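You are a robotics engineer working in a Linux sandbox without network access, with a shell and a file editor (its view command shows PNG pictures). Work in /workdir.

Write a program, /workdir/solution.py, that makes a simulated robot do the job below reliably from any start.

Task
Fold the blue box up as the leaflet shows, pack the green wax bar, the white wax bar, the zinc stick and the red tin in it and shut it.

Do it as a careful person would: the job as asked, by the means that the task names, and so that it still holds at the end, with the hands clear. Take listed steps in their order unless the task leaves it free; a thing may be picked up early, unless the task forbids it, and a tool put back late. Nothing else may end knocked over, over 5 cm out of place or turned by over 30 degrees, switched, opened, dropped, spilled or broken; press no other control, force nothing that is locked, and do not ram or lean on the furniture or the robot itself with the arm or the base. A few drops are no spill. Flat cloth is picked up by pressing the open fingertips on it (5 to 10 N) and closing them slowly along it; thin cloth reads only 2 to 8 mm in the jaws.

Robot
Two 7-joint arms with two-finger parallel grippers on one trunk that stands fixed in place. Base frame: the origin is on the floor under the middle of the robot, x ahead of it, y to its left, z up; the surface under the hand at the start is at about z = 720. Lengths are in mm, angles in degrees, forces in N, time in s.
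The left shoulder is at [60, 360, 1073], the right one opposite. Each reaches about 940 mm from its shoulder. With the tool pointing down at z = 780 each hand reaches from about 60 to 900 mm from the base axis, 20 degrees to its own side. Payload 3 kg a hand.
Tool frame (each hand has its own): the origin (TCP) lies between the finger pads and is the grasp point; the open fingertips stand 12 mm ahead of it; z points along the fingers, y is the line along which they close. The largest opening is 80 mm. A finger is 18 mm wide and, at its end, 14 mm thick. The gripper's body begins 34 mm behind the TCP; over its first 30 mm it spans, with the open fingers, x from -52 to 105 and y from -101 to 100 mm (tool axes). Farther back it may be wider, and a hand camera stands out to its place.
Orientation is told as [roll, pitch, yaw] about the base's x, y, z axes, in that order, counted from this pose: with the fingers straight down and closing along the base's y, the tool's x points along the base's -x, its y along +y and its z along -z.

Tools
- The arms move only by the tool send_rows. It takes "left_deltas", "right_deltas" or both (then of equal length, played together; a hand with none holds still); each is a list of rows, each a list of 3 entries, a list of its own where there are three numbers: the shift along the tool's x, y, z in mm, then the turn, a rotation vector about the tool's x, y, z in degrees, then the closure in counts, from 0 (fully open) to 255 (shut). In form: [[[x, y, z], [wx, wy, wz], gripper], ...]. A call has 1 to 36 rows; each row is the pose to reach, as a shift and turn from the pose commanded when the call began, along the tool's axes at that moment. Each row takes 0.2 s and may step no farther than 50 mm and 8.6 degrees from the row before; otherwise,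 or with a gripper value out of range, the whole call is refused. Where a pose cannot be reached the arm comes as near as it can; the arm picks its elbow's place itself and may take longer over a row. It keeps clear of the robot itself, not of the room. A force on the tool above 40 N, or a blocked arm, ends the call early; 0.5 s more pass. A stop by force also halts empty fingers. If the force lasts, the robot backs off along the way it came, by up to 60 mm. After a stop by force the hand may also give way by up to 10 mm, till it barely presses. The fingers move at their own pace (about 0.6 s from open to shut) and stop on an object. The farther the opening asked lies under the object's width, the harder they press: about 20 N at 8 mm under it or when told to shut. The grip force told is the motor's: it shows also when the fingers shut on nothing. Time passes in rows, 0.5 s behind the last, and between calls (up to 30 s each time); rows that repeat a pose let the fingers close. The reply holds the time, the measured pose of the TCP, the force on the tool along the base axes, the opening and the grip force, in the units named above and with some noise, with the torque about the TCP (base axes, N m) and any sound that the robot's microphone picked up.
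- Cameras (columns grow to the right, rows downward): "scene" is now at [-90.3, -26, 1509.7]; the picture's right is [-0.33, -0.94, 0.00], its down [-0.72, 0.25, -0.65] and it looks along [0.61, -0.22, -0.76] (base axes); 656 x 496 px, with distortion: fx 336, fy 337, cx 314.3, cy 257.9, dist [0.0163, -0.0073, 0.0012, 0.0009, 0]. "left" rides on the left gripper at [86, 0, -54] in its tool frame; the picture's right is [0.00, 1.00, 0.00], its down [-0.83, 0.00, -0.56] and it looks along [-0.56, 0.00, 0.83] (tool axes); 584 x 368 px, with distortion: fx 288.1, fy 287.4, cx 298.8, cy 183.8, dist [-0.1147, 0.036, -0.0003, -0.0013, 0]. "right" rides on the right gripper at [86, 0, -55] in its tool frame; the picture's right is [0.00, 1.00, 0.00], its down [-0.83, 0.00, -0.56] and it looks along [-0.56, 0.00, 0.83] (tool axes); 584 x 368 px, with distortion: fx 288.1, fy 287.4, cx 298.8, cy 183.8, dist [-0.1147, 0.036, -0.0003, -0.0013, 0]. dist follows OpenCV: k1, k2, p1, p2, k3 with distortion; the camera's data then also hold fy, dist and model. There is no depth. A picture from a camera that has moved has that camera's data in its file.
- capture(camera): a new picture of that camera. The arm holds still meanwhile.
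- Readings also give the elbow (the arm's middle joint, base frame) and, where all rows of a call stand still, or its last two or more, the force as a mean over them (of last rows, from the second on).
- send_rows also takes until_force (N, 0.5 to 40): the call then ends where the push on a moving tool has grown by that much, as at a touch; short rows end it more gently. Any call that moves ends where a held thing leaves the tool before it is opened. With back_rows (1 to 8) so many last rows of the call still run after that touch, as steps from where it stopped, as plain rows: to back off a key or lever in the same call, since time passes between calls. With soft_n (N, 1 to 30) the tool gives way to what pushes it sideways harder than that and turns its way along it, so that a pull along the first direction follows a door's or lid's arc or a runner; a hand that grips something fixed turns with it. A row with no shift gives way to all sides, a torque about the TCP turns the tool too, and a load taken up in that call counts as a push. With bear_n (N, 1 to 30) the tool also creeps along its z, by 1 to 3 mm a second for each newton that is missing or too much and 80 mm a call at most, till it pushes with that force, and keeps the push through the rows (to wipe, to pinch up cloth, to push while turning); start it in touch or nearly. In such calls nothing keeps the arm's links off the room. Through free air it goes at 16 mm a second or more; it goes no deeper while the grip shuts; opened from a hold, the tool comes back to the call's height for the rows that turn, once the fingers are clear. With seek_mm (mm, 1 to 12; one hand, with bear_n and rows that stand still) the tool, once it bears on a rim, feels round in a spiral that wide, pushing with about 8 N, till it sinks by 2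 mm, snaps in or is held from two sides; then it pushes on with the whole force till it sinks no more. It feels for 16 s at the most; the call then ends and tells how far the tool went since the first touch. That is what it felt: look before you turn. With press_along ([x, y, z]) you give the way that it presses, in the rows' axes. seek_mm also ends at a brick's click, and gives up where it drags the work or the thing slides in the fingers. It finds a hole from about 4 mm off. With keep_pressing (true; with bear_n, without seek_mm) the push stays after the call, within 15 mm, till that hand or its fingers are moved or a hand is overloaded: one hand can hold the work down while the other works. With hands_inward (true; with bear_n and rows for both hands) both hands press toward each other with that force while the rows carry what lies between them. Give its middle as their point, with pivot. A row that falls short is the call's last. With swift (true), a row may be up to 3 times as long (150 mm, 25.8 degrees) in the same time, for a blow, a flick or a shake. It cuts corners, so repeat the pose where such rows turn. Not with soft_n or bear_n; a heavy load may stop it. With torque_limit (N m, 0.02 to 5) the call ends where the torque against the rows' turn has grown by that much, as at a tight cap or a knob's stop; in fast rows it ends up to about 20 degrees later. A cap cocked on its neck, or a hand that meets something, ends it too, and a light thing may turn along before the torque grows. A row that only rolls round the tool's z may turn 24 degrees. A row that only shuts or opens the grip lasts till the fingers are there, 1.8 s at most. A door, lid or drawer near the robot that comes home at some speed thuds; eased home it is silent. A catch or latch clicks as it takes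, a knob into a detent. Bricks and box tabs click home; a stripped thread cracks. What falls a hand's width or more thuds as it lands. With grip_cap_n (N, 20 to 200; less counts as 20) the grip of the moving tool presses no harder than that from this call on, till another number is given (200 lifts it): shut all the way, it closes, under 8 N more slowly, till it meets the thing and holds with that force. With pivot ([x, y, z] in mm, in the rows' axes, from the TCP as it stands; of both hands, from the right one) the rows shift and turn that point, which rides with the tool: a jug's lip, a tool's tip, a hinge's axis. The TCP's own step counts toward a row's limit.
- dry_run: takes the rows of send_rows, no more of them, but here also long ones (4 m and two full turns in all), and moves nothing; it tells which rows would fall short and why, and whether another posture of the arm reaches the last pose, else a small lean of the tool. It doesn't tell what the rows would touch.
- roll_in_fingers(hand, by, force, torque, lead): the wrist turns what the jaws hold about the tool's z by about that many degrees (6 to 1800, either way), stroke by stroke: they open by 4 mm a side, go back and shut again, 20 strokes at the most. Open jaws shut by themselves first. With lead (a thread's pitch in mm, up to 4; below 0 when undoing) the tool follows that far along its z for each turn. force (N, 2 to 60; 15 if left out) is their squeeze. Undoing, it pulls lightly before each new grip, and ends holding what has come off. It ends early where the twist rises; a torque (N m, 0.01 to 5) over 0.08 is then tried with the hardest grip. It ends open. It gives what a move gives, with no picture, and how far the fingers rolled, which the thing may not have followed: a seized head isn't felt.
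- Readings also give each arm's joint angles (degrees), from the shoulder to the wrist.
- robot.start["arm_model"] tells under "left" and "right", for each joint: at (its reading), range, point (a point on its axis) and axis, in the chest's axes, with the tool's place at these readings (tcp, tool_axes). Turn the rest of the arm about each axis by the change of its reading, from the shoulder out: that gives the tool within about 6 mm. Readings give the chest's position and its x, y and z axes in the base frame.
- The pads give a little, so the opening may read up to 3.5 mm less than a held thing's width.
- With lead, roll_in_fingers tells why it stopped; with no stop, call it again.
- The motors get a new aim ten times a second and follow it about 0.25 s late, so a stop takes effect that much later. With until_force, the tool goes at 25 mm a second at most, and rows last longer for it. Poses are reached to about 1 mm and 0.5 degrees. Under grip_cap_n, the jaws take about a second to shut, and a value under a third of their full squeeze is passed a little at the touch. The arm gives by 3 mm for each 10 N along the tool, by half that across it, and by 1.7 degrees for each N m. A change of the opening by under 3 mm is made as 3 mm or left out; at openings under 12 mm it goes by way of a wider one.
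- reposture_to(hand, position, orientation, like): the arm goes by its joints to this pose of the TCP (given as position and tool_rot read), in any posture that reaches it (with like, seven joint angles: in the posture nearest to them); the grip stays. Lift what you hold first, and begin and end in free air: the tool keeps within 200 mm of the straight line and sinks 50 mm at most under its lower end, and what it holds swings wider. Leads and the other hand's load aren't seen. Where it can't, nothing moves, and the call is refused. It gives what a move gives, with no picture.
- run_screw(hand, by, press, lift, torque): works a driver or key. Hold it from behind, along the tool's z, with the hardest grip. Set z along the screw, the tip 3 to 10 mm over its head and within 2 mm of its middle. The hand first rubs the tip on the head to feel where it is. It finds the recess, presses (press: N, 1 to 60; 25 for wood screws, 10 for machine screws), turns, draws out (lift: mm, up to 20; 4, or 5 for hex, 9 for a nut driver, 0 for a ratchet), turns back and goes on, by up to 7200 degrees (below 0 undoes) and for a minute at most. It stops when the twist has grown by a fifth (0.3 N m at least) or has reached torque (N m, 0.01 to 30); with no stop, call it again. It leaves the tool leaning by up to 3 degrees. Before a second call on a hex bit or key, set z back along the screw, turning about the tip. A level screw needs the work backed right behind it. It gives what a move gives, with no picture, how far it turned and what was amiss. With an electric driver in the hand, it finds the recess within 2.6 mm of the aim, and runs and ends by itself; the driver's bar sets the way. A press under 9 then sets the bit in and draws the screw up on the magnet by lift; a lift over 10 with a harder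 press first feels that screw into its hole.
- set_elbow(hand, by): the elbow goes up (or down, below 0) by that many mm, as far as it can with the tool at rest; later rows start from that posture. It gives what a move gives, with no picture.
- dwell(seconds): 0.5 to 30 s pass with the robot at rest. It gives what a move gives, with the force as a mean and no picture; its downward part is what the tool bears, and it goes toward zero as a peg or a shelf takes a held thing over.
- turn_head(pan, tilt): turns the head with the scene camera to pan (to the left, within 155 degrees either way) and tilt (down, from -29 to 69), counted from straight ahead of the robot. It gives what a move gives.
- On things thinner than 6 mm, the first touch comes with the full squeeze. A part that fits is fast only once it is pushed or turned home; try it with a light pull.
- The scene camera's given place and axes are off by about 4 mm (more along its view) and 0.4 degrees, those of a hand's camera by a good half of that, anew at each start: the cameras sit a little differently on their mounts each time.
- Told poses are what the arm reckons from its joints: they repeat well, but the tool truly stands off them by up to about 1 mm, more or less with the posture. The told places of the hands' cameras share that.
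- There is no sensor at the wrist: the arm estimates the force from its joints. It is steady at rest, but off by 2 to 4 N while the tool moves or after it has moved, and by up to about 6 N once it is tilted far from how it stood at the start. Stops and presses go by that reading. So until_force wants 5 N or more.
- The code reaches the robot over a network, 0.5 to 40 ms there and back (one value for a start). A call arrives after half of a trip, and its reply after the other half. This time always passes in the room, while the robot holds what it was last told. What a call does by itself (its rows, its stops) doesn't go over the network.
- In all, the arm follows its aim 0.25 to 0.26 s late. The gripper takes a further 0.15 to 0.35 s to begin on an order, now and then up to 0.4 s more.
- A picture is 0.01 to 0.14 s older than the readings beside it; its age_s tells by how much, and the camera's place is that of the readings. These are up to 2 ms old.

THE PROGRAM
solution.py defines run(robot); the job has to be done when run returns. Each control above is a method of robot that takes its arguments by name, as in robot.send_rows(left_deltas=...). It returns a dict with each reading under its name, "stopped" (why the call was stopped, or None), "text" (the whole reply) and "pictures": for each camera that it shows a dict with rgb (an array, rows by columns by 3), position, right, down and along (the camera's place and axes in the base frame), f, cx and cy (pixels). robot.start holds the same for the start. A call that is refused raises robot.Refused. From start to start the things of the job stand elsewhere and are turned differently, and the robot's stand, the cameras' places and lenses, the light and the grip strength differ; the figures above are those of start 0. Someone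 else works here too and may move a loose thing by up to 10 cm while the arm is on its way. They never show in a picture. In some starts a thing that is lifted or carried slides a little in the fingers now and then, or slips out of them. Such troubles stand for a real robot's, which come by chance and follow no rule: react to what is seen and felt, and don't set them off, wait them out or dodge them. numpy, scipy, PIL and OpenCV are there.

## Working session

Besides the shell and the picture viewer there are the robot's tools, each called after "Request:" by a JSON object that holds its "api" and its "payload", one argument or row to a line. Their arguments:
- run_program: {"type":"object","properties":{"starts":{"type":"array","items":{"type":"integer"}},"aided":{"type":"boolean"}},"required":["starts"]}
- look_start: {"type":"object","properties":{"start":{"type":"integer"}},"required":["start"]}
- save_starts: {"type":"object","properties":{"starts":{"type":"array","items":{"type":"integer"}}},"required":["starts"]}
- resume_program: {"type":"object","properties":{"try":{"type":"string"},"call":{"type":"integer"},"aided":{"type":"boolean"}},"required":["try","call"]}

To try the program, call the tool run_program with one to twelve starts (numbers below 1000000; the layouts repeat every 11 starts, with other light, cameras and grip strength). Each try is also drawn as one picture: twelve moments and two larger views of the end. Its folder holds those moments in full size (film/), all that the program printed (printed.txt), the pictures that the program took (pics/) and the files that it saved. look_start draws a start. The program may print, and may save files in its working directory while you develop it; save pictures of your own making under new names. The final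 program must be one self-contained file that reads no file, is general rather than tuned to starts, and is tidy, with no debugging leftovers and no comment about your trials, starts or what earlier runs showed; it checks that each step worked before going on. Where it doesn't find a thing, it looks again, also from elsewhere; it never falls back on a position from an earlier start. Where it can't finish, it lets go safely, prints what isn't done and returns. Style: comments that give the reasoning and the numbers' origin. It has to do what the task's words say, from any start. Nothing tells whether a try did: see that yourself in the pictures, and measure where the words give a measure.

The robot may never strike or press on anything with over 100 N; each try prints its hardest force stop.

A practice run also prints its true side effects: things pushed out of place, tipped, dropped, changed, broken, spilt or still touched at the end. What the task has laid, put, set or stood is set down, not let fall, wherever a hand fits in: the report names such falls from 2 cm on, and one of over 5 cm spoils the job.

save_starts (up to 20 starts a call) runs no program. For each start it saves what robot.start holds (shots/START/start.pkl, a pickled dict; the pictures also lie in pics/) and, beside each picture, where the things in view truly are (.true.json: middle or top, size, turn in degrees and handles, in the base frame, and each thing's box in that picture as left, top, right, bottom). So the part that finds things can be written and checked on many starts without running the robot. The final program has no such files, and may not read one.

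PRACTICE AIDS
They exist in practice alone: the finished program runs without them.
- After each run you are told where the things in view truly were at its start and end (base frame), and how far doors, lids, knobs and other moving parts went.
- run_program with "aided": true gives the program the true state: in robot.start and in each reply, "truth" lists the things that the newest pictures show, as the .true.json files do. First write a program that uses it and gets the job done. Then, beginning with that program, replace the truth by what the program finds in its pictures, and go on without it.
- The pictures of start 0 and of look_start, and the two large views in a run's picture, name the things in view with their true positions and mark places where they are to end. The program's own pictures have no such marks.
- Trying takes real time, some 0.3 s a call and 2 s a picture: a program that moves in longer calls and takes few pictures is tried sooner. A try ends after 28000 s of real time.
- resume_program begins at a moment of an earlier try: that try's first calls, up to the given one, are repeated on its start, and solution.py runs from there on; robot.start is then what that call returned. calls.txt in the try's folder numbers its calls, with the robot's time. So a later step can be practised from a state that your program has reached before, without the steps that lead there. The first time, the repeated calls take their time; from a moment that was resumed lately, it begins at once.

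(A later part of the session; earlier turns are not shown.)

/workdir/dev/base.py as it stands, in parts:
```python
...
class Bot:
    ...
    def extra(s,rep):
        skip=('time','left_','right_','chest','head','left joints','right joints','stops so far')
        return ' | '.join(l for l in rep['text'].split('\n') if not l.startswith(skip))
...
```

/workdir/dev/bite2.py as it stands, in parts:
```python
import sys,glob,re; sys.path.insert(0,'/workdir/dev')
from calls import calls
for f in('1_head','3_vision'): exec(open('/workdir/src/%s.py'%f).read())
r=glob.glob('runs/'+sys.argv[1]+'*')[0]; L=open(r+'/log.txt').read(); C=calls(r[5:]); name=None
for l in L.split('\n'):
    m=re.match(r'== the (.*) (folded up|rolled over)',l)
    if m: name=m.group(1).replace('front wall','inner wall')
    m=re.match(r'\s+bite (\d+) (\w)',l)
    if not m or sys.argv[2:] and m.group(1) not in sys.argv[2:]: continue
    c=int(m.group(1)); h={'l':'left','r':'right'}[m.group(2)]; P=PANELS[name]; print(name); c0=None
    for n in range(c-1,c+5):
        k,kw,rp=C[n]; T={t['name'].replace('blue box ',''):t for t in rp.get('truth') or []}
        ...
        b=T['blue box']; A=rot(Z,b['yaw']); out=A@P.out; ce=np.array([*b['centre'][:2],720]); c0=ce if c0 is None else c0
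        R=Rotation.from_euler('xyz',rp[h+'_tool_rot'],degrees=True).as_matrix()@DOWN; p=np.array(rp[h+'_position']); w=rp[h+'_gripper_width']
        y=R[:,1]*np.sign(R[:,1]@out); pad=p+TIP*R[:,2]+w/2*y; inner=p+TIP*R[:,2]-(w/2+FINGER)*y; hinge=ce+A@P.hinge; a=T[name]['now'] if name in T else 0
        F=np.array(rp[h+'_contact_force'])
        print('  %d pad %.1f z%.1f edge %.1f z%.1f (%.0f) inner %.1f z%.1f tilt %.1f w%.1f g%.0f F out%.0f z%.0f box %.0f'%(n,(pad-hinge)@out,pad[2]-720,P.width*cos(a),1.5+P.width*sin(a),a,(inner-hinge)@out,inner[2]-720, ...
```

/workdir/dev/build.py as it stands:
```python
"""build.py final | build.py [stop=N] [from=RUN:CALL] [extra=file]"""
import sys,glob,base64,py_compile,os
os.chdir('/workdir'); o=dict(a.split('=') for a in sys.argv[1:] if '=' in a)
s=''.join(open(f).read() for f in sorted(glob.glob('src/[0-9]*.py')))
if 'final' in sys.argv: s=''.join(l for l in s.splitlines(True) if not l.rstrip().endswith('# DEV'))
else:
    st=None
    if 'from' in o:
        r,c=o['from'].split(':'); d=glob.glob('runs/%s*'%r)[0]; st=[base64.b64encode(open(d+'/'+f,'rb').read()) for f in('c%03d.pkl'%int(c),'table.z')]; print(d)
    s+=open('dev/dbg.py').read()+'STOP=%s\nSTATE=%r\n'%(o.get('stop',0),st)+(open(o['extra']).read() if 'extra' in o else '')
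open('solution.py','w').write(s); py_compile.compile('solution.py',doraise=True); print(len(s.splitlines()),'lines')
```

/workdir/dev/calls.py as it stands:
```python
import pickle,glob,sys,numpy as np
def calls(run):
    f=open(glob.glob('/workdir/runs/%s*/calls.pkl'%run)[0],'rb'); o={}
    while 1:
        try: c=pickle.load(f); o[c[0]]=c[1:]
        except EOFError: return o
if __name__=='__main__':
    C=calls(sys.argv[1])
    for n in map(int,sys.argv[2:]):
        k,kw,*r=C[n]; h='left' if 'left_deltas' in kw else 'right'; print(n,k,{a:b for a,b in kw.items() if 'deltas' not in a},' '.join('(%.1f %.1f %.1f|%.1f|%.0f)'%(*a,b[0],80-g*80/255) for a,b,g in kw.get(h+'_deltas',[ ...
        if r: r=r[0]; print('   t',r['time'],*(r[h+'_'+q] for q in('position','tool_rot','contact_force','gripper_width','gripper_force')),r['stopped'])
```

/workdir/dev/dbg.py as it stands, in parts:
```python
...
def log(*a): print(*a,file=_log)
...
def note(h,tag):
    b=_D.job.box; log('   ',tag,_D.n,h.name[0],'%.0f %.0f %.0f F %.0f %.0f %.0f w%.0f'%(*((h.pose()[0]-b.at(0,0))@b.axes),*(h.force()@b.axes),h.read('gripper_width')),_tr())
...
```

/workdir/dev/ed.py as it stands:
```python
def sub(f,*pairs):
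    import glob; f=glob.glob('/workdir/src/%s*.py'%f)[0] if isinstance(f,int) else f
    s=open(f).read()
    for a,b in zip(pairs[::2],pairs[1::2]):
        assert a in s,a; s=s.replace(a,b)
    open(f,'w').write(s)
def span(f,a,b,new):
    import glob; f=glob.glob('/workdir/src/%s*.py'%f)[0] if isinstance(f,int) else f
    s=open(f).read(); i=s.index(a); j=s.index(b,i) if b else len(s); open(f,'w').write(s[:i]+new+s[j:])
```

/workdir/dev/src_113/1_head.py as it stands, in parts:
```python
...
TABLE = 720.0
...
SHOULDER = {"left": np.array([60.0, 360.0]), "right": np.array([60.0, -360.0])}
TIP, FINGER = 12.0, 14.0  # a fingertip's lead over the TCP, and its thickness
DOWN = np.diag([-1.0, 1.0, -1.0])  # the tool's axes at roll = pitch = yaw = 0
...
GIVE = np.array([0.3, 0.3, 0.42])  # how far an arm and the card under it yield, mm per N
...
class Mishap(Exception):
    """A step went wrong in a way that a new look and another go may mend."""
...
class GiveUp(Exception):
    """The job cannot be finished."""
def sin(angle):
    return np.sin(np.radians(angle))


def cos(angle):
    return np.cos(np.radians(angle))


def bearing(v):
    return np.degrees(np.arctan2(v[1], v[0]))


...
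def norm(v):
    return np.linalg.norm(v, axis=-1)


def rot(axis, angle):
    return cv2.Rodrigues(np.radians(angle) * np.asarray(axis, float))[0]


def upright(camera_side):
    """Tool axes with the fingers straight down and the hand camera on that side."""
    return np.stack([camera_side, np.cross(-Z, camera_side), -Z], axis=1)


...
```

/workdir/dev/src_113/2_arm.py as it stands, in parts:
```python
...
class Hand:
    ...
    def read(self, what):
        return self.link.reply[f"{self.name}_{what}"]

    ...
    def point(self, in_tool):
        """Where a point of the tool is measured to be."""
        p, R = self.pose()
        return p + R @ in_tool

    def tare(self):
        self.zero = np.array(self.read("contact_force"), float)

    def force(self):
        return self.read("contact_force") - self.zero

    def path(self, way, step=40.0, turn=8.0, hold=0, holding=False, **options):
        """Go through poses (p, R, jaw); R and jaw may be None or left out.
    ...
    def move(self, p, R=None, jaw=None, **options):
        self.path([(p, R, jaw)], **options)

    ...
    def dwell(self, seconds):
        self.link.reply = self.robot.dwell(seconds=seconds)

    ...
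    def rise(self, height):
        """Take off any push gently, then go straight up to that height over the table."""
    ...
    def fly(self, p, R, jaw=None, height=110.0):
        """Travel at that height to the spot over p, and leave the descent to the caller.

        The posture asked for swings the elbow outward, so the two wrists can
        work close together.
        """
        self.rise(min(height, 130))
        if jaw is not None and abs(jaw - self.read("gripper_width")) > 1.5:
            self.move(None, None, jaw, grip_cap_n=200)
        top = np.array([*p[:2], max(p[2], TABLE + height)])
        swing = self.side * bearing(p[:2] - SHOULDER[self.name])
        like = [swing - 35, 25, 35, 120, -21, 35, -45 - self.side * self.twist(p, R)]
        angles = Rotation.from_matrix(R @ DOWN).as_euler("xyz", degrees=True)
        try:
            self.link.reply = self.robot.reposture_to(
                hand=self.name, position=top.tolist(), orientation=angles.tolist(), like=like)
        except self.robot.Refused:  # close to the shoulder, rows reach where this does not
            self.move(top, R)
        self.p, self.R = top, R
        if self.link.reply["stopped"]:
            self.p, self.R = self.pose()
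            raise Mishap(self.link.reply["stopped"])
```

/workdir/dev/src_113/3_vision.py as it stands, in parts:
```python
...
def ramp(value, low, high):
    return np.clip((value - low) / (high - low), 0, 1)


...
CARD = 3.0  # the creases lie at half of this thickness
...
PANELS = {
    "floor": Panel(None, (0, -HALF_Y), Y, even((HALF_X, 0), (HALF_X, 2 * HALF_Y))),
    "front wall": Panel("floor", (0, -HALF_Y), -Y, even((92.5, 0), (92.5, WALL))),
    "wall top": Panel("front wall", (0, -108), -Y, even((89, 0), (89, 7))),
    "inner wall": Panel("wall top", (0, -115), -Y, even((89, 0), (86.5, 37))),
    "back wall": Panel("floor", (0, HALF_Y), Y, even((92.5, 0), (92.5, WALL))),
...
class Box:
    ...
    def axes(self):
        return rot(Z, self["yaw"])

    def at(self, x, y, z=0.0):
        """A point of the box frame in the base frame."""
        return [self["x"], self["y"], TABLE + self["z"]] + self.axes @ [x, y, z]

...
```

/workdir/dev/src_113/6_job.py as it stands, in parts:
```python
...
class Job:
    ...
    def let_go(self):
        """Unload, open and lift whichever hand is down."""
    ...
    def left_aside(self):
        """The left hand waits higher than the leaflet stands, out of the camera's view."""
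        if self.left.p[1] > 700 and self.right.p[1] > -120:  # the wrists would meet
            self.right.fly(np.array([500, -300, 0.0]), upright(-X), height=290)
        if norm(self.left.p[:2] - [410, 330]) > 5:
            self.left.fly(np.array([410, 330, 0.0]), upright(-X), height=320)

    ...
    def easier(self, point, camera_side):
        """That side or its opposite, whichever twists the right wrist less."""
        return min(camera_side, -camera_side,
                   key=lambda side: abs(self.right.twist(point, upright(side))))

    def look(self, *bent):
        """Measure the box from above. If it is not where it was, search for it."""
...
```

```bash
cd /workdir
cat > dev/sf_base.py <<'EOF'
def start_fold(hand, box, name, along, camera_side, extra=0.0):
    panel, press, pull = PANELS[name], V['press'], V['pull']
    out, width = box.axes @ panel.out, panel.width + extra
    axis, R = np.cross(out, Z), upright(camera_side)
    pivot = box.at(*(panel.hinge + along)[:2], CARD) + (panel.width - 75 - FINGER) * out
    offset = np.zeros(3)

    def pose(jaw, tilt, outward=0.0, up=0.0, lead=0.0):
        p = pivot + offset + outward * out + (up - 1.5 * ramp(tilt, 0, 8)) * Z
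        p += rot(axis, tilt) @ ((FINGER + jaw / 2) * out + TIP * Z)
        return p, rot(axis, tilt + lead) @ R

    def correction(down, inward=0.0):
        return GIVE * (hand.force() - down * Z - inward * out)

    skim = (75 + FINGER) * sin(3) + 1.2 - CARD
    hand.fly(*pose(75, -3, 7), 75)
    hand.move(*pose(75, -3, 7, skim + 5), hold=3)
    hand.tare()
    way = [pose(75, -3, 7, skim), pose(75, -3, -2, skim), pose(75, -1.6, -2, -1.5)]
    offset -= 2 * out + 6 * Z
    hand.path([*way, pose(75, -0.6)], step=2.5, turn=0.7, hold=2)
    for _ in range(3):
        offset += correction(press + V['more'], V['pull0'])
        hand.move(*pose(75, -0.6, lead=V['lead']), step=3, hold=2)
        if norm(correction(press + V['more'], V['pull0'])) < 1.2:
            break
    if hand.point(TIP * Z)[2] > TABLE + CARD + 4:
        raise Mishap("the fingers did not come down on flat card")
    hand.move(*pose(74, -0.6, lead=V['lead']), V['order'], hold=1, grip_cap_n=20)
    note(hand, "bite")
    offset += 0.6 * correction(press, pull)
    to_crease = hand.read("gripper_width") + 1.2 + FINGER - width
    for angles in np.array_split(np.linspace(2, V.get('top',40), 18), 3):
        way = []
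        for angle in angles:
            edge = np.array([to_crease + width * cos(angle) + CARD / 2 * sin(angle),
                             width * sin(angle) - CARD / 2 * (cos(angle) + ramp(angle, 17, 0))])
            jaw, tilt = norm(edge) - FINGER, bearing(edge)
            way.append(pose(jaw, tilt, lead=np.interp(angle,[0,15],V['leads'])))
        hand.path(way, hold=2)
        offset += 0.8 * correction(press - 1, pull)
    hand.dwell(5.5)
    held = hand.read("gripper_force") > 2.5
    note(hand, "lifted %d" % held)
    offset += correction(press - 1, 2) * [1, 1, 0]
    offset[2] *= 0.4
    hand.move(*pose(jaw, tilt, lead=1.5), step=3, hold=1)
    hand.move(*pose(jaw + 2, tilt, lead=1.5), hand.read("gripper_width") + 3, hold=2)
    offset[2] = 0
    hand.path([pose(jaw + 2, tilt, up=2), pose(jaw + 2, tilt, 8, 5)], step=4)
    hand.rise(100)
    return held
EOF
cat > dev/sf_run.py <<'EOF'
def _test(self):
    box=self.box
    for name,along in (("left side",45*Y),("right side",45*Y),("right lid wing",52*Y),("left lid wing",55*Y),("lid flap",0*X),("inner wall",0*X)):
        log("== the %s folded up"%name)
        try:
            if name=="inner wall":
                self.left_aside(); self.right.fly(box.at(0, 200), upright(box.axes[:, 1]), height=130)
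                start_fold(self.left, box, name, along, box.axes[:, 0], 5); name="front wall"; self.left_aside()
            else:
                start_fold(self.right,box,name,along,box.axes[:,1] if PANELS[name].out[0] else self.easier(box.at(*PANELS[name].hinge), box.axes[:, 0]))
        except Mishap as m:
            log("MISHAP",str(m)[:90]); self.let_go()
        self.look(name)
    raise GiveUp('dev')
Job.raise_sides=_test
EOF
cat > dev/sf.sh <<'EOF'
#!/bin/bash
# sf.sh "dict(...)" RUN:CALL [file]
cd /workdir; (echo "V=$1"; cat ${3-dev/sf_base.py} dev/sf_run.py) > /tmp/extra.py; python3 dev/build.py from=$2 extra=/tmp/extra.py
EOF
chmod +x dev/sf.sh; dev/sf.sh "dict(press=28,more=1,pull=7,pull0=6,lead=1.4,leads=[2,2.8],order=63)" 114_start242:91
python3 - <<'EOF'
exec(open('dev/ed.py').read())
sub('dev/bite2.py',"range(c-1,c+5)","range(c-1,c+4)")
EOF
```

```text
runs/114_start242
1865 lines
```

Request:
{"api": "resume_program", "payload": {
  "try": "114_start242",
  "call": 91,
  "aided": true
}}

```text
start 242: the program ran to its end; ended at 397 s after 106 calls; force stops 2, the hardest at 61 N; side effects: none; picture: runs/115_start242/film.png
truly, at the start (base frame, mm): blue box middle [682.0, -387.0, 721.0], turned 61.0 degrees; green wax bar middle [535.0, -80.0, 732.0], turned 129.0 degrees; blue box inside top [680.0, -386.0, 723.0], turned 61.0 degrees; white wax bar middle [445.0, -22.0, 732.0], turned 76.0 degrees; zinc stick middle [496.0, -570.0, 733.0], turned -40.0 degrees; red tin middle [574.0, -564.0, 731.0], turned 84.0 degrees; blue box right lid wing middle [577.0, -215.0, 721.0], turned to 0.0 degrees (shut 90.0, open 0.0); blue box lid flap middle [461.0, -267.0, 721.0], turned to 0.0 degrees (shut 90.0, open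 0.0); blue box lid middle [531.0, -305.0, 721.0], turned to 0.0 degrees (shut 90.0, open 0.0); blue box right back ear middle [658.0, -248.0, 721.0], turned to 0.0 degrees (shut 90.0, open 0.0); blue box back wall middle [604.0, -345.0, 721.0], turned to -0.0 degrees (shut 90.0, open 0.0); blue box left lid wing middle [480.0, -393.0, 721.0], turned to 0.0 degrees (shut 90.0, open 0.0); blue box left back ear middle [551.0, -443.0, 721.0], turned to 0.0 degrees (shut 90.0, open 0.0); blue box right side middle [735.0, -290.0, 721.0], turned to 0.0 degrees (shut 90.0, open 0.0); leaflet middle [893.0, -3.0, 853.0], turned -72.0 degrees; blue box left side middle [629.0, -485.0, 721.0], turned to 0.0 degrees (shut 90.0, open 0.0)
truly, at the end (base frame, mm): blue box middle [541.0, -211.0, 722.0], turned -169.0 degrees; green wax bar middle [591.0, 28.0, 732.0], turned 161.0 degrees; blue box inside top [541.0, -213.0, 723.0], turned -169.0 degrees; white wax bar middle [546.0, 127.0, 732.0], turned 79.0 degrees; zinc stick middle [465.0, 190.0, 733.0], turned 39.0 degrees; red tin middle [690.0, -8.0, 731.0], turned 136.0 degrees; blue box back wall middle [558.0, -298.0, 722.0], turned to -0.0 degrees (shut 90.0, open 0.0); blue box left back ear middle [667.0, -276.0, 722.0], turned to 1.3 degrees (shut 90.0, open 0.0); blue box left side middle [650.0, -189.0, 722.0], turned to 0.0 degrees (shut 90.0, open 0.0); blue box lid middle [575.0, -380.0, 722.0], turned to 0.0 degrees (shut 90.0, open 0.0); blue box left lid wing middle [675.0, -363.0, 722.0], turned to 0.1 degrees (shut 90.0, open 0.0); blue box front wall middle [523.0, -124.0, 722.0], turned to 0.1 degrees (shut 90.0, open 0.0); blue box right back ear middle [450.0, -319.0, 725.0], turned to 0.0 degrees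 (shut 90.0, open 0.0); blue box right side middle [432.0, -233.0, 725.0], turned to 9.3 degrees (shut 90.0, open 0.0); blue box left front ear middle [632.0, -101.0, 722.0], turned to 0.0 degrees (shut 90.0, open 0.0); blue box wall top middle [519.0, -102.0, 722.0], turned to -0.4 degrees (shut 90.0, open 0.0)
truly, parts that move: blue box right lid wing turns from 90 (shut) to 0 (open) degrees: 0 at the start, 0 to 25.8 on the way, 13.8 at the end; blue box lid flap turns from 90 (shut) to 0 (open) degrees: 0 at the start, 0 to 0.6 on the way, 0.6 at the end; blue box lid turns from 90 (shut) to 0 (open) degrees: 0 at the start, 0 to 0.1 on the way, 0 at the end; blue box right back ear turns from 90 (shut) to 0 (open) degrees: 0 at the start, 0 to 0 on the way, 0 at the end; blue box back wall turns from 90 (shut) to 0 (open) degrees: -0 at the start, -0.1 to -0 on the way, -0 at the end; blue box left lid wing turns from 90 (shut) to 0 (open) degrees: 0 at the start, 0 to 0.9 on the way, 0.1 at the end; blue box left back ear turns from 90 (shut) to 0 (open) degrees: 0 at the start, 0 to 1.3 on the way, 1.3 at the end; blue box right side turns from 90 (shut) to 0 (open) degrees: 0 at the start, 0 to 24.5 on the way, 9.3 at the end
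Stopped: dev. Not done: raise the sides; fold the front ears in; roll the front wall over; fold the back ears in; fold the wings, the flap and the back wall; pack the four things; shut the lid.
```

```bash
cd /workdir && python3 dev/bite2.py 115; grep 'MISHAP\|lifted' runs/115*/log.txt
```

```text
left side
  98 pad 38.5 z2.2 edge 39.0 z1.5 (0) inner -50.2 z2.5 tilt -0.2 w74.7 g0 F out7 z28 box 0
  99 pad 38.7 z2.5 edge 39.0 z1.9 (1) inner -49.7 z2.7 tilt -0.1 w74.4 g18 F out6 z29 box -1
  100 pad 35.8 z3.3 edge 39.0 z1.5 (0) inner -50.7 z3.1 tilt 0.1 w72.5 g0 F out1 z3 box 0
  101 pad 36.1 z4.4 edge 39.0 z1.5 (0) inner -50.3 z4.1 tilt 0.2 w72.5 g0 F out-0 z-1 box 0
  102 pad 39.8 z4.4 edge 39.0 z1.5 (0) inner -54.0 z4.1 tilt 0.2 w79.9 g0 F out-0 z-1 box 0
right side
  111 pad 38.6 z0.6 edge 39.0 z1.6 (0) inner -49.8 z2.9 tilt -1.5 w74.4 g0 F out7 z30 box 0
  112 pad 38.3 z1.1 edge 39.0 z1.8 (0) inner -49.7 z3.0 tilt -1.2 w74.0 g18 F out4 z27 box 0
  113 pad 37.3 z8.7 edge 38.2 z9.4 (12) inner -49.7 z1.9 tilt 4.5 w73.3 g19 F out6 z32 box 0
  114 pad 35.3 z16.9 edge 35.5 z17.7 (24) inner -49.0 z0.9 tilt 10.8 w71.8 g16 F out7 z28 box -1
  115 pad 24.6 z23.0 edge 38.5 z7.8 (9) inner -49.3 z0.4 tilt 17.0 w63.3 g0 F out3 z27 box 1
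right lid wing
  129 pad 29.8 z1.1 edge 31.0 z2.0 (1) inner -58.9 z2.8 tilt -1.1 w74.7 g0 F out9 z29 box 0
  130 pad 29.6 z1.1 edge 31.0 z1.7 (0) inner -58.8 z3.1 tilt -1.3 w74.4 g18 F out11 z29 box 0
  131 pad 28.7 z7.6 edge 30.2 z8.3 (13) inner -58.8 z2.1 tilt 3.6 w73.6 g18 F out9 z30 box 0
  132 pad 26.4 z14.1 edge 27.9 z15.0 (26) inner -58.8 z1.2 tilt 8.6 w72.2 g17 F out7 z28 box 0
  133 pad 15.8 z18.8 edge 30.1 z8.9 (14) inner -57.4 z1.0 tilt 13.7 w61.4 g0 F out2 z22 box 2
left lid wing
  149 pad 32.7 z2.5 edge 31.0 z1.6 (0) inner -56.0 z2.8 tilt -0.2 w74.7 g0 F out5 z29 box 0
  150 pad 32.2 z2.5 edge 31.0 z2.0 (1) inner -55.8 z2.7 tilt -0.1 w74.0 g17 F out5 z29 box 0
  151 pad 28.9 z3.1 edge 31.0 z1.5 (0) inner -53.9 z2.9 tilt 0.1 w68.8 g0 F out3 z3 box 0
  152 pad 29.6 z4.3 edge 31.0 z1.5 (-0) inner -52.9 z4.1 tilt 0.1 w68.5 g0 F out2 z0 box -1
  153 pad 35.3 z4.4 edge 31.0 z1.5 (-0) inner -58.6 z4.2 tilt 0.1 w79.9 g0 F out2 z0 box -1
lid flap
  163 pad 29.6 z2.0 edge 30.0 z1.6 (0) inner -59.1 z2.9 tilt -0.6 w74.7 g0 F out4 z29 box 0
  164 pad 29.3 z1.8 edge 30.0 z1.7 (0) inner -59.1 z2.9 tilt -0.7 w74.4 g19 F out4 z28 box 0
  165 pad 18.8 z7.8 edge 30.0 z1.8 (1) inner -58.3 z2.3 tilt 4.1 w63.3 g2 F out-5 z29 box 1
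  166 pad 16.7 z13.3 edge 30.0 z1.8 (1) inner -58.5 z1.4 tilt 9.0 w62.2 g0 F out3 z26 box 1
  167 pad 14.5 z18.2 edge 30.0 z1.8 (1) inner -58.4 z0.6 tilt 13.5 w61.0 g0 F out7 z26 box 1
inner wall
  184 pad 36.1 z0.7 edge 37.0 z1.4 (-0) inner -52.6 z3.0 tilt -1.5 w74.7 g0 F out5 z29 box 0
  185 pad 35.7 z0.7 edge 37.0 z1.4 (-0) inner -52.7 z3.0 tilt -1.5 w74.4 g18 F out7 z29 box 0
  186 pad 34.7 z9.4 edge 36.8 z5.4 (6) inner -52.6 z2.2 tilt 4.7 w73.6 g19 F out6 z29 box 0
  187 pad 31.9 z19.1 edge 35.9 z10.4 (14) inner -52.5 z1.5 tilt 11.8 w72.2 g18 F out9 z29 box 0
  188 pad 27.2 z27.6 edge 32.2 z19.7 (30) inner -51.1 z1.6 tilt 18.4 w68.5 g14 F out5 z31 box -1
MISHAP stopped in row 3 (right hand): the force on the tool passed its limit at 61 N (the reading
    lifted 0 116 r 80 45 25 F 1 -0 24 w63  Sr9
    lifted 0 134 r 70 159 23 F 2 -3 23 w61 [545 -211 -168] Wr14
MISHAP stopped in row 4 (right hand): the force on the tool passed its limit at 46 N (the reading
    lifted 0 168 r -0 217 23 F -2 8 26 w61 
    lifted 1 189 l -1 -100 28 F 0 -4 30 w68  T11 I32
```

```bash
cd /workdir && cat > dev/bite3.py <<'EOF'
import sys,glob,re; sys.path.insert(0,'/workdir/dev')
from calls import calls
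for f in('1_head','3_vision'): exec(open('/workdir/src/%s.py'%f).read())
for run in sys.argv[1:]:
  r=glob.glob('runs/'+run+'*')[0]; L=open(r+'/log.txt').read(); C=calls(r[5:]); name=None; seen=set()
  for l in L.split('\n'):
    m=re.match(r'== the (.*) (folded up|rolled over)',l)
    if m: name=m.group(1).replace('front wall','inner wall')
    m=re.match(r'\s+bite (\d+) (\w)',l)
    if not m or name in seen: continue
    seen.add(name)
    c=int(m.group(1)); h={'l':'left','r':'right'}[m.group(2)]; P=PANELS[name]; n0=c
    while C[n0][0]!='reposture_to': n0-=1
    o=''
    for n in range(n0+1,c+3):
        k,kw,rp=C[n]; T={t['name'].replace('blue box ',''):t for t in rp.get('truth') or []}
        out=rot(Z,T['blue box']['yaw'])@P.out; ax=np.cross(out,Z)
        R=Rotation.from_euler('xyz',rp[h+'_tool_rot'],degrees=True).as_matrix()@DOWN; y=R[:,1]*np.sign(R[:,1]@out)
        F=np.array(rp[h+'_contact_force']); M=np.array(rp[h+'_torque'])
        if n==n0+1: F0,M0=F,M; continue
        F=F-F0; M=M-M0; tq=M@ax-0.012*(F@out); w=rp[h+'_gripper_width']/2000
        # outer load: inner corner at -w (tilt<0) , outer corner at w+.014
        outer=(tq+F[2]*w)/(2*w+.014) if y[2]<0 else (tq+F[2]*(w+.014))/(2*w+.014)
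        o+=' |%s t%.1f z%.0f o%.0f'%('B'*(n==c),np.degrees(np.arcsin(y[2])),F[2],outer)
    print(run[:3],name.ljust(14),o)
EOF
python3 dev/bite3.py 115 114_start242 114_start246 105_start199
```

```text
115 left side       | t-1.3 z9 o2 | t-0.6 z26 o2 | t-0.4 z28 o2 | t-0.2 z28 o2 |B t-0.1 z29 o2 | t0.1 z2 o1 | t0.2 z-1 o2
115 right side      | t-1.4 z13 o3 | t-1.4 z30 o2 | t-1.5 z29 o2 |B t-1.2 z26 o2 | t4.5 z32 o3 | t10.8 z27 o3
115 right lid wing  | t-1.4 z15 o1 | t-1.1 z30 o1 |B t-1.3 z30 o0 | t3.6 z31 o6 | t8.6 z28 o7
115 left lid wing   | t-1.4 z9 o-4 | t-0.5 z27 o-4 | t-0.2 z27 o-3 | t-0.2 z28 o-3 |B t-0.1 z29 o-3 | t0.1 z2 o-4 | t0.1 z-0 o-5
115 lid flap        | t-1.3 z14 o-2 | t-1.0 z27 o-2 | t-1.1 z29 o-2 | t-0.6 z28 o-2 |B t-0.7 z28 o-2 | t4.1 z28 o3 | t9.0 z25 o0
115 inner wall      | t-1.3 z10 o-1 | t-1.4 z24 o-3 | t-1.5 z28 o-2 | t-1.5 z28 o0 |B t-1.5 z28 o-2 | t4.7 z28 o-0 | t11.8 z28 o3
114 left side       | t-1.3 z12 o1 | t-1.6 z24 o3 | t-1.6 z25 o2 | t-1.5 z27 o2 |B t-1.5 z29 o1 | t5.3 z27 o-1 | t12.0 z26 o2
114 right side      | t-1.4 z12 o-1 | t-1.7 z30 o9 | t-1.7 z28 o7 |B t-1.8 z30 o5 | t5.2 z27 o-0 | t12.2 z25 o2
114 inner wall      | t-1.6 z12 o-1 | t-1.6 z23 o5 | t-1.6 z25 o8 | t-1.6 z28 o10 |B t-1.6 z30 o8 | t4.8 z26 o-2 | t12.1 z25 o2
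114 right lid wing  | t-1.6 z16 o-2 | t-1.7 z27 o5 | t-1.7 z27 o5 |B t-1.9 z29 o9 | t4.0 z27 o2 | t9.5 z24 o1
114 left lid wing   | t-1.4 z12 o-1 | t-1.6 z25 o2 | t-1.6 z25 o1 | t-1.5 z28 o2 |B t-1.4 z26 o-1 | t4.2 z27 o-0 | t10.1 z26 o3
114 lid flap        | t-1.2 z12 o-1 | t-1.6 z28 o3 | t-1.6 z26 o2 |B t-1.6 z26 o-1 | t4.2 z26 o-1 | t9.2 z26 o-2
114 left side       | t-1.4 z15 o-2 | t-1.6 z26 o-0 |B t-1.6 z25 o-2 | t5.0 z28 o-1 | t12.3 z22 o-3
114 right side      | t-1.5 z17 o-3 | t-1.7 z27 o4 | t-1.7 z29 o6 |B t-1.7 z30 o3 | t4.9 z28 o-1 | t11.0 z21 o0
114 inner wall      | t-1.6 z12 o-1 | t-1.7 z24 o5 | t-1.7 z25 o7 |B t-1.7 z27 o5 | t4.5 z26 o1 | t11.7 z26 o5
114 right lid wing  | t-1.4 z12 o-2 | t-1.6 z32 o6 | t-1.7 z24 o4 | t-1.7 z30 o7 |B t-1.7 z31 o6 | t3.2 z28 o0 | t8.6 z28 o-1
114 left lid wing   | t-1.3 z12 o-0 | t-1.5 z27 o3 | t-1.5 z26 o2 |B t-1.5 z26 o-1 | t3.8 z28 o2 | t9.6 z28 o4
114 lid flap        | t-1.5 z16 o1 | t-1.6 z29 o5 | t-1.6 z25 o4 |B t-1.7 z25 o3 | t3.6 z26 o5 | t8.6 z28 o3
105 left side       | t-1.0 z12 o-0 | t-1.6 z27 o1 |B t-1.6 z28 o1 | t5.0 z25 o-1 | t11.9 z25 o2
105 right side      | t-1.7 z13 o-0 | t-2.7 z27 o-0 | t-2.9 z26 o-1 |B t-2.6 z27 o-0 | t3.7 z29 o0 | t10.6 z28 o2
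105 inner wall      | t-1.5 z10 o1 | t-1.5 z25 o8 | t-1.5 z26 o10 |B t-1.5 z27 o10 | t4.5 z28 o1 | t12.0 z23 o-0
105 right lid wing  | t-1.5 z13 o-1 | t-1.6 z30 o7 | t-1.6 z29 o8 |B t-1.6 z29 o6 | t2.9 z24 o-1 | t8.2 z26 o0
105 left lid wing   | t-1.4 z13 o-1 | t-1.6 z27 o2 | t-1.6 z26 o1 | t-1.6 z27 o0 |B t-1.6 z27 o1 | t3.8 z27 o-2 | t9.4 z25 o-0
105 lid flap        | t-1.2 z13 o-3 | t-1.6 z27 o-1 | t-1.6 z28 o-0 |B t-1.6 z27 o-0 | t3.4 z27 o-2 | t8.5 z25 o-0
```

```bash
cd /workdir && cat > dev/sf_b.py <<'EOF'
def start_fold(hand, box, name, along, camera_side, extra=0.0):
    panel, press, pull = PANELS[name], V['press'], V['pull']
    out, width = box.axes @ panel.out, panel.width + extra
    axis, R, span = np.cross(out, Z), upright(camera_side), width + V['span']
    pivot = box.at(*(panel.hinge + along)[:2], CARD) + (panel.width - span - FINGER) * out
    ray = pivot[:2] - SHOULDER[hand.name]
    offset = np.zeros(3)

    def pose(jaw, tilt, outward=0.0, up=0.0, load=0.0):
        p = pivot + offset + outward * out + (up - 1.5 * ramp(tilt, 0, 8)) * Z
        p += rot(axis, tilt) @ ((FINGER + jaw / 2) * out + TIP * Z)
        lever = jaw / 2 + FINGER * ramp(tilt, -1, 3) - 15 * (out[:2] @ ray) / norm(ray) - V['margin']
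        return p, rot(axis, tilt + 1.7e-3 * load * lever) @ R

    def correction(down, inward):
        return GIVE * (hand.force() - down * Z - inward * out)

    level = bearing([span + FINGER, 0.5 - CARD])
    steep = bearing([span + FINGER, -1.7 - CARD])
    skim = 2.9
    hand.fly(*pose(span, steep, 7), span)
    hand.move(*pose(span, steep, 7, skim + 5), hold=3)
    hand.tare()
    way = [pose(span, steep, 7, skim), pose(span, steep, -2, skim), pose(span, level, -2, -1.5)]
    offset -= 2 * out + 6 * Z
    hand.path([*way, pose(span, level, load=13)], step=2.5, turn=0.7, hold=2)
    for _ in range(3):
        offset += correction(press + 1, pull)
        hand.move(*pose(span, level, load=press), step=3, hold=2)
        if norm(correction(press + 1, pull)) < 1.2:
            break
    if hand.point(TIP * Z)[2] > TABLE + CARD + 4:
        raise Mishap("the fingers did not come down on flat card")
    hand.move(*pose(span - 1, level, load=press), span - V['order'], hold=1, grip_cap_n=20)
    note(hand, "bite")
    offset += 0.6 * correction(press, pull)
    to_crease = hand.read("gripper_width") + 1.2 + FINGER - width
    for angles in np.array_split(np.linspace(2, V.get('top',40), 18), 3):
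        way = []
        for angle in angles:
            edge = np.array([to_crease + width * cos(angle) + CARD / 2 * sin(angle),
                             width * sin(angle) - CARD / 2 * (cos(angle) + ramp(angle, 17, 0))])
            jaw, tilt = norm(edge) - FINGER, bearing(edge)
            way.append(pose(jaw, tilt, load=press))
        hand.path(way, hold=2)
        offset += 0.8 * correction(press - 1, pull)
    hand.dwell(5.5)
    held = hand.read("gripper_force") > 2.5
    note(hand, "lifted %d" % held)
    offset += correction(press - 1, 2) * [1, 1, 0]
    offset[2] *= 0.4
    hand.move(*pose(jaw, tilt, load=13), step=3, hold=1)
    hand.move(*pose(jaw + 2, tilt, load=13), hand.read("gripper_width") + 3, hold=2)
    offset[2] = 0
    hand.path([pose(jaw + 2, tilt, up=2), pose(jaw + 2, tilt, 8, 5)], step=4)
    hand.rise(100)
    note(hand, "rests")
    return held
EOF
dev/sf.sh "dict(press=27,pull=6,span=12,margin=6,order=12)" 114_start242:91 dev/sf_b.py
```

```text
runs/114_start242
1870 lines
```

Request:
{"api": "resume_program", "payload": {
  "try": "114_start242",
  "call": 91,
  "aided": true
}}

```text
start 242: the program ran to its end; ended at 421 s after 114 calls; force stops 2, the hardest at 50 N; side effects: none; picture: runs/116_start242/film.png
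truly, at the start (base frame, mm): blue box middle [682.0, -387.0, 721.0], turned 61.0 degrees; green wax bar middle [535.0, -80.0, 732.0], turned 129.0 degrees; blue box inside top [680.0, -386.0, 723.0], turned 61.0 degrees; white wax bar middle [445.0, -22.0, 732.0], turned 76.0 degrees; zinc stick middle [496.0, -570.0, 733.0], turned -40.0 degrees; red tin middle [574.0, -564.0, 731.0], turned 84.0 degrees; blue box right lid wing middle [577.0, -215.0, 721.0], turned to 0.0 degrees (shut 90.0, open 0.0); blue box lid flap middle [461.0, -267.0, 721.0], turned to 0.0 degrees (shut 90.0, open 0.0); blue box lid middle [531.0, -305.0, 721.0], turned to 0.0 degrees (shut 90.0, open 0.0); blue box right back ear middle [658.0, -248.0, 721.0], turned to 0.0 degrees (shut 90.0, open 0.0); blue box back wall middle [604.0, -345.0, 721.0], turned to -0.0 degrees (shut 90.0, open 0.0); blue box left lid wing middle [480.0, -393.0, 721.0], turned to 0.0 degrees (shut 90.0, open 0.0); blue box left back ear middle [551.0, -443.0, 721.0], turned to 0.0 degrees (shut 90.0, open 0.0); blue box right side middle [735.0, -290.0, 721.0], turned to 0.0 degrees (shut 90.0, open 0.0); leaflet middle [893.0, -3.0, 853.0], turned -72.0 degrees; blue box left side middle [629.0, -485.0, 721.0], turned to 0.0 degrees (shut 90.0, open 0.0)
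truly, at the end (base frame, mm): blue box middle [523.0, -229.0, 722.0], turned -168.0 degrees; green wax bar middle [591.0, 28.0, 732.0], turned 161.0 degrees; blue box inside top [523.0, -231.0, 723.0], turned -168.0 degrees; white wax bar middle [546.0, 127.0, 732.0], turned 79.0 degrees; zinc stick middle [465.0, 190.0, 733.0], turned 39.0 degrees; red tin middle [690.0, -8.0, 731.0], turned 136.0 degrees; blue box left side middle [631.0, -207.0, 726.0], turned to 14.2 degrees (shut 90.0, open 0.0); blue box back wall middle [541.0, -316.0, 722.0], turned to -0.0 degrees (shut 90.0, open 0.0); blue box left back ear middle [649.0, -293.0, 726.0], turned to 0.2 degrees (shut 90.0, open 0.0); blue box front wall middle [505.0, -142.0, 722.0], turned to -0.0 degrees (shut 90.0, open 0.0); blue box left front ear middle [613.0, -119.0, 726.0], turned to 0.0 degrees (shut 90.0, open 0.0); blue box lid middle [558.0, -398.0, 721.0], turned to 0.0 degrees (shut 90.0, open 0.0); blue box left lid wing middle [657.0, -380.0, 724.0], turned to 10.0 degrees (shut 90.0, open 0.0); blue box right side middle [414.0, -251.0, 725.0], turned to 8.9 degrees (shut 90.0, open 0.0); blue box right back ear middle [433.0, -338.0, 725.0], turned to 0.0 degrees (shut 90.0, open 0.0); blue box wall top middle [501.0, -120.0, 722.0], turned to 0.4 degrees (shut 90.0, open 0.0)
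truly, parts that move: blue box right lid wing turns from 90 (shut) to 0 (open) degrees: 0 at the start, 0 to 23.8 on the way, 9.5 at the end; blue box lid flap turns from 90 (shut) to 0 (open) degrees: 0 at the start, 0 to 36.6 on the way, 16.7 at the end; blue box lid turns from 90 (shut) to 0 (open) degrees: 0 at the start, 0 to 0.1 on the way, 0 at the end; blue box right back ear turns from 90 (shut) to 0 (open) degrees: 0 at the start, 0 to 0.1 on the way, 0 at the end; blue box back wall turns from 90 (shut) to 0 (open) degrees: -0 at the start, -0.1 to 0.1 on the way, -0 at the end; blue box left lid wing turns from 90 (shut) to 0 (open) degrees: 0 at the start, 0 to 24.1 on the way, 10 at the end; blue box left back ear turns from 90 (shut) to 0 (open) degrees: 0 at the start, 0 to 0.2 on the way, 0.2 at the end; blue box right side turns from 90 (shut) to 0 (open) degrees: 0 at the start, 0 to 23.9 on the way, 8.9 at the end
Stopped: dev. Not done: raise the sides; fold the front ears in; roll the front wall over; fold the back ears in; fold the wings, the flap and the back wall; pack the four things; shut the lid.
```

```bash
cd /workdir && python3 dev/bite2.py 116; grep 'MISHAP\|lifted\|rests' runs/116*/log.txt
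```

```text
left side
  97 pad 39.1 z0.7 edge 39.0 z1.5 (0) inner -25.9 z3.1 tilt -2.1 w51.1 g0 F out4 z26 box 0
  98 pad 38.4 z0.7 edge 39.0 z1.6 (0) inner -25.2 z3.0 tilt -2.1 w49.6 g17 F out5 z26 box 0
  99 pad 37.3 z8.5 edge 38.2 z9.5 (12) inner -25.1 z1.4 tilt 6.5 w48.8 g18 F out9 z26 box 0
  100 pad 34.2 z17.6 edge 35.2 z18.4 (26) inner -25.2 z1.1 tilt 15.5 w47.7 g17 F out10 z25 box 0
  101 pad 38.4 z23.0 edge 37.8 z11.1 (14) inner -7.0 z3.4 tilt 23.4 w35.5 g0 F out1 z2 box -13
right side
  113 pad 38.9 z0.6 edge 39.0 z1.5 (0) inner -26.1 z3.1 tilt -2.2 w51.1 g0 F out4 z27 box 0
  114 pad 37.9 z0.9 edge 39.0 z1.6 (0) inner -26.3 z3.2 tilt -2.0 w50.3 g17 F out3 z26 box -0
  115 pad 37.1 z9.0 edge 38.2 z9.5 (12) inner -26.5 z1.8 tilt 6.5 w50.0 g18 F out2 z23 box -0
  116 pad 35.5 z16.7 edge 35.7 z17.3 (24) inner -25.3 z0.7 tilt 14.8 w48.8 g17 F out7 z28 box -1
  117 pad 22.4 z21.8 edge 38.5 z7.5 (9) inner -25.8 z1.0 tilt 23.4 w38.5 g0 F out-3 z19 box 1
right lid wing
  132 pad 30.0 z0.9 edge 31.0 z1.7 (0) inner -26.4 z3.3 tilt -2.5 w42.5 g0 F out4 z28 box 0
  133 pad 29.7 z0.9 edge 31.0 z1.7 (0) inner -26.1 z3.3 tilt -2.5 w41.8 g17 F out4 z24 box 0
  134 pad 29.0 z7.2 edge 30.3 z8.1 (12) inner -25.8 z1.7 tilt 5.7 w41.1 g18 F out6 z27 box 0
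  135 pad 27.0 z13.2 edge 28.4 z14.0 (24) inner -25.8 z0.8 tilt 13.2 w40.3 g16 F out7 z25 box 0
  136 pad 17.7 z17.1 edge 30.6 z6.6 (10) inner -25.0 z0.7 tilt 21.0 w31.8 g0 F out2 z23 box 1
left lid wing
  152 pad 30.0 z0.8 edge 31.0 z1.6 (0) inner -26.5 z3.2 tilt -2.4 w42.5 g0 F out6 z27 box 0
  153 pad 29.5 z0.9 edge 31.0 z1.6 (0) inner -26.3 z3.3 tilt -2.4 w41.8 g17 F out5 z28 box 0
  154 pad 28.5 z7.2 edge 30.3 z7.8 (12) inner -26.6 z1.8 tilt 5.6 w41.4 g18 F out9 z24 box 0
  155 pad 26.5 z13.4 edge 28.3 z14.2 (24) inner -26.3 z0.8 tilt 13.4 w40.3 g18 F out9 z25 box 0
  156 pad 17.6 z17.0 edge 30.5 z6.9 (10) inner -25.5 z0.6 tilt 20.9 w32.2 g0 F out4 z24 box 0
lid flap
  171 pad 30.3 z1.1 edge 30.0 z1.6 (0) inner -25.5 z3.5 tilt -2.4 w41.8 g0 F out6 z27 box 0
  172 pad 29.6 z1.2 edge 30.0 z1.6 (0) inner -25.4 z3.5 tilt -2.4 w41.1 g17 F out6 z27 box 0
  173 pad 29.0 z6.7 edge 29.4 z7.3 (11) inner -25.4 z1.7 tilt 5.3 w40.7 g18 F out7 z25 box 0
  174 pad 26.9 z13.3 edge 27.6 z13.3 (23) inner -25.3 z1.2 tilt 13.1 w39.6 g18 F out8 z26 box 0
  175 pad 23.5 z19.2 edge 24.1 z19.4 (37) inner -24.9 z1.3 tilt 20.3 w37.7 g17 F out8 z27 box 0
inner wall
  192 pad 36.4 z0.9 edge 37.0 z1.3 (-0) inner -31.5 z3.2 tilt -1.9 w54.0 g0 F out8 z29 box 0
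  193 pad 36.0 z0.9 edge 37.0 z1.3 (-0) inner -30.1 z3.2 tilt -2.0 w52.2 g16 F out9 z29 box 0
  194 pad 35.1 z9.7 edge 36.8 z5.4 (6) inner -30.2 z1.8 tilt 6.9 w51.8 g18 F out7 z29 box 0
  195 pad 31.9 z19.1 edge 36.0 z10.1 (14) inner -29.9 z1.4 tilt 16.0 w50.3 g19 F out8 z25 box 0
  196 pad 35.8 z23.0 edge 36.5 z7.5 (9) inner -12.4 z0.7 tilt 24.8 w39.2 g0 F out7 z27 box -12
MISHAP stopped in row 8 (right hand): the force on the tool passed its limit at 50 N (the reading
    lifted 0 118 r 90 45 25 F -1 -1 19 w38  Sr9
    rests 122 r 102 44 100 F 2 -1 -2 w42 
    lifted 0 137 r 85 160 23 F 3 2 23 w32  Wr10
    rests 141 r 98 160 100 F 2 1 -2 w33 [526 -216 -168]
    lifted 0 157 r -84 163 22 F -3 -1 24 w32  Wl10
    rests 161 r -90 163 100 F -0 -1 -0 w36 [522 -216 -169]
    lifted 0 176 r -1 238 26 F -1 1 2 w35  fl17
    rests 181 r -3 249 112 F -1 0 1 w33 
    lifted 0 197 l -0 -112 26 F 0 -7 25 w39 [526 -231 -169] I9
    rests 201 l 3 -127 100 F -0 -0 -1 w45 [523 -229 -168]
```

```bash
cd /workdir && sed -i "s/width + V\['span'\]/min(75, width + V['span'])/" dev/sf_b.py && dev/sf.sh "dict(press=27,pull=6,span=50,margin=12,order=8)" 114_start242:91 dev/sf_b.py; python3 - <<'EOF'
exec(open('dev/ed.py').read())
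sub('dev/bite2.py',"range(c-1,c+4)","range(c,c+4)")
EOF
```

```text
runs/114_start242
1870 lines
```

Request:
{"api": "resume_program", "payload": {
  "try": "114_start242",
  "call": 91,
  "aided": true
}}

```text
start 242: the program ran to its end; ended at 423 s after 117 calls; force stops 0; side effects: none; picture: runs/117_start242/film.png
truly, at the start (base frame, mm): blue box middle [682.0, -387.0, 721.0], turned 61.0 degrees; green wax bar middle [535.0, -80.0, 732.0], turned 129.0 degrees; blue box inside top [680.0, -386.0, 723.0], turned 61.0 degrees; white wax bar middle [445.0, -22.0, 732.0], turned 76.0 degrees; zinc stick middle [496.0, -570.0, 733.0], turned -40.0 degrees; red tin middle [574.0, -564.0, 731.0], turned 84.0 degrees; blue box right lid wing middle [577.0, -215.0, 721.0], turned to 0.0 degrees (shut 90.0, open 0.0); blue box lid flap middle [461.0, -267.0, 721.0], turned to 0.0 degrees (shut 90.0, open 0.0); blue box lid middle [531.0, -305.0, 721.0], turned to 0.0 degrees (shut 90.0, open 0.0); blue box right back ear middle [658.0, -248.0, 721.0], turned to 0.0 degrees (shut 90.0, open 0.0); blue box back wall middle [604.0, -345.0, 721.0], turned to -0.0 degrees (shut 90.0, open 0.0); blue box left lid wing middle [480.0, -393.0, 721.0], turned to 0.0 degrees (shut 90.0, open 0.0); blue box left back ear middle [551.0, -443.0, 721.0], turned to 0.0 degrees (shut 90.0, open 0.0); blue box right side middle [735.0, -290.0, 721.0], turned to 0.0 degrees (shut 90.0, open 0.0); leaflet middle [893.0, -3.0, 853.0], turned -72.0 degrees; blue box left side middle [629.0, -485.0, 721.0], turned to 0.0 degrees (shut 90.0, open 0.0)
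truly, at the end (base frame, mm): blue box middle [533.0, -206.0, 722.0], turned -168.0 degrees; green wax bar middle [591.0, 28.0, 732.0], turned 161.0 degrees; blue box inside top [533.0, -208.0, 723.0], turned -168.0 degrees; white wax bar middle [546.0, 127.0, 732.0], turned 79.0 degrees; zinc stick middle [465.0, 190.0, 733.0], turned 39.0 degrees; red tin middle [690.0, -8.0, 731.0], turned 136.0 degrees; blue box back wall middle [551.0, -293.0, 722.0], turned to -0.0 degrees (shut 90.0, open 0.0); blue box left back ear middle [659.0, -269.0, 727.0], turned to 0.0 degrees (shut 90.0, open 0.0); blue box left side middle [640.0, -183.0, 727.0], turned to 17.6 degrees (shut 90.0, open 0.0); blue box lid middle [569.0, -375.0, 722.0], turned to 0.0 degrees (shut 90.0, open 0.0); blue box left lid wing middle [668.0, -356.0, 726.0], turned to 17.8 degrees (shut 90.0, open 0.0); blue box right back ear middle [444.0, -315.0, 727.0], turned to 0.0 degrees (shut 90.0, open 0.0); blue box front wall middle [514.0, -119.0, 722.0], turned to 0.0 degrees (shut 90.0, open 0.0); blue box right side middle [425.0, -229.0, 727.0], turned to 17.6 degrees (shut 90.0, open 0.0); blue box left front ear middle [621.0, -95.0, 727.0], turned to 0.0 degrees (shut 90.0, open 0.0); blue box wall top middle [509.0, -97.0, 722.0], turned to 7.4 degrees (shut 90.0, open 0.0)
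truly, parts that move: blue box right lid wing turns from 90 (shut) to 0 (open) degrees: 0 at the start, 0 to 37.7 on the way, 17.9 at the end; blue box lid flap turns from 90 (shut) to 0 (open) degrees: 0 at the start, 0 to 10.7 on the way, 0.4 at the end; blue box lid turns from 90 (shut) to 0 (open) degrees: 0 at the start, 0 to 0.1 on the way, 0 at the end; blue box right back ear turns from 90 (shut) to 0 (open) degrees: 0 at the start, 0 to 0 on the way, 0 at the end; blue box back wall turns from 90 (shut) to 0 (open) degrees: -0 at the start, -0.1 to -0 on the way, -0 at the end; blue box left lid wing turns from 90 (shut) to 0 (open) degrees: 0 at the start, 0 to 37.5 on the way, 17.8 at the end; blue box left back ear turns from 90 (shut) to 0 (open) degrees: 0 at the start, 0 to 0 on the way, 0 at the end; blue box right side turns from 90 (shut) to 0 (open) degrees: 0 at the start, 0 to 37.5 on the way, 17.6 at the end
Stopped: dev. Not done: raise the sides; fold the front ears in; roll the front wall over; fold the back ears in; fold the wings, the flap and the back wall; pack the four things; shut the lid.
```

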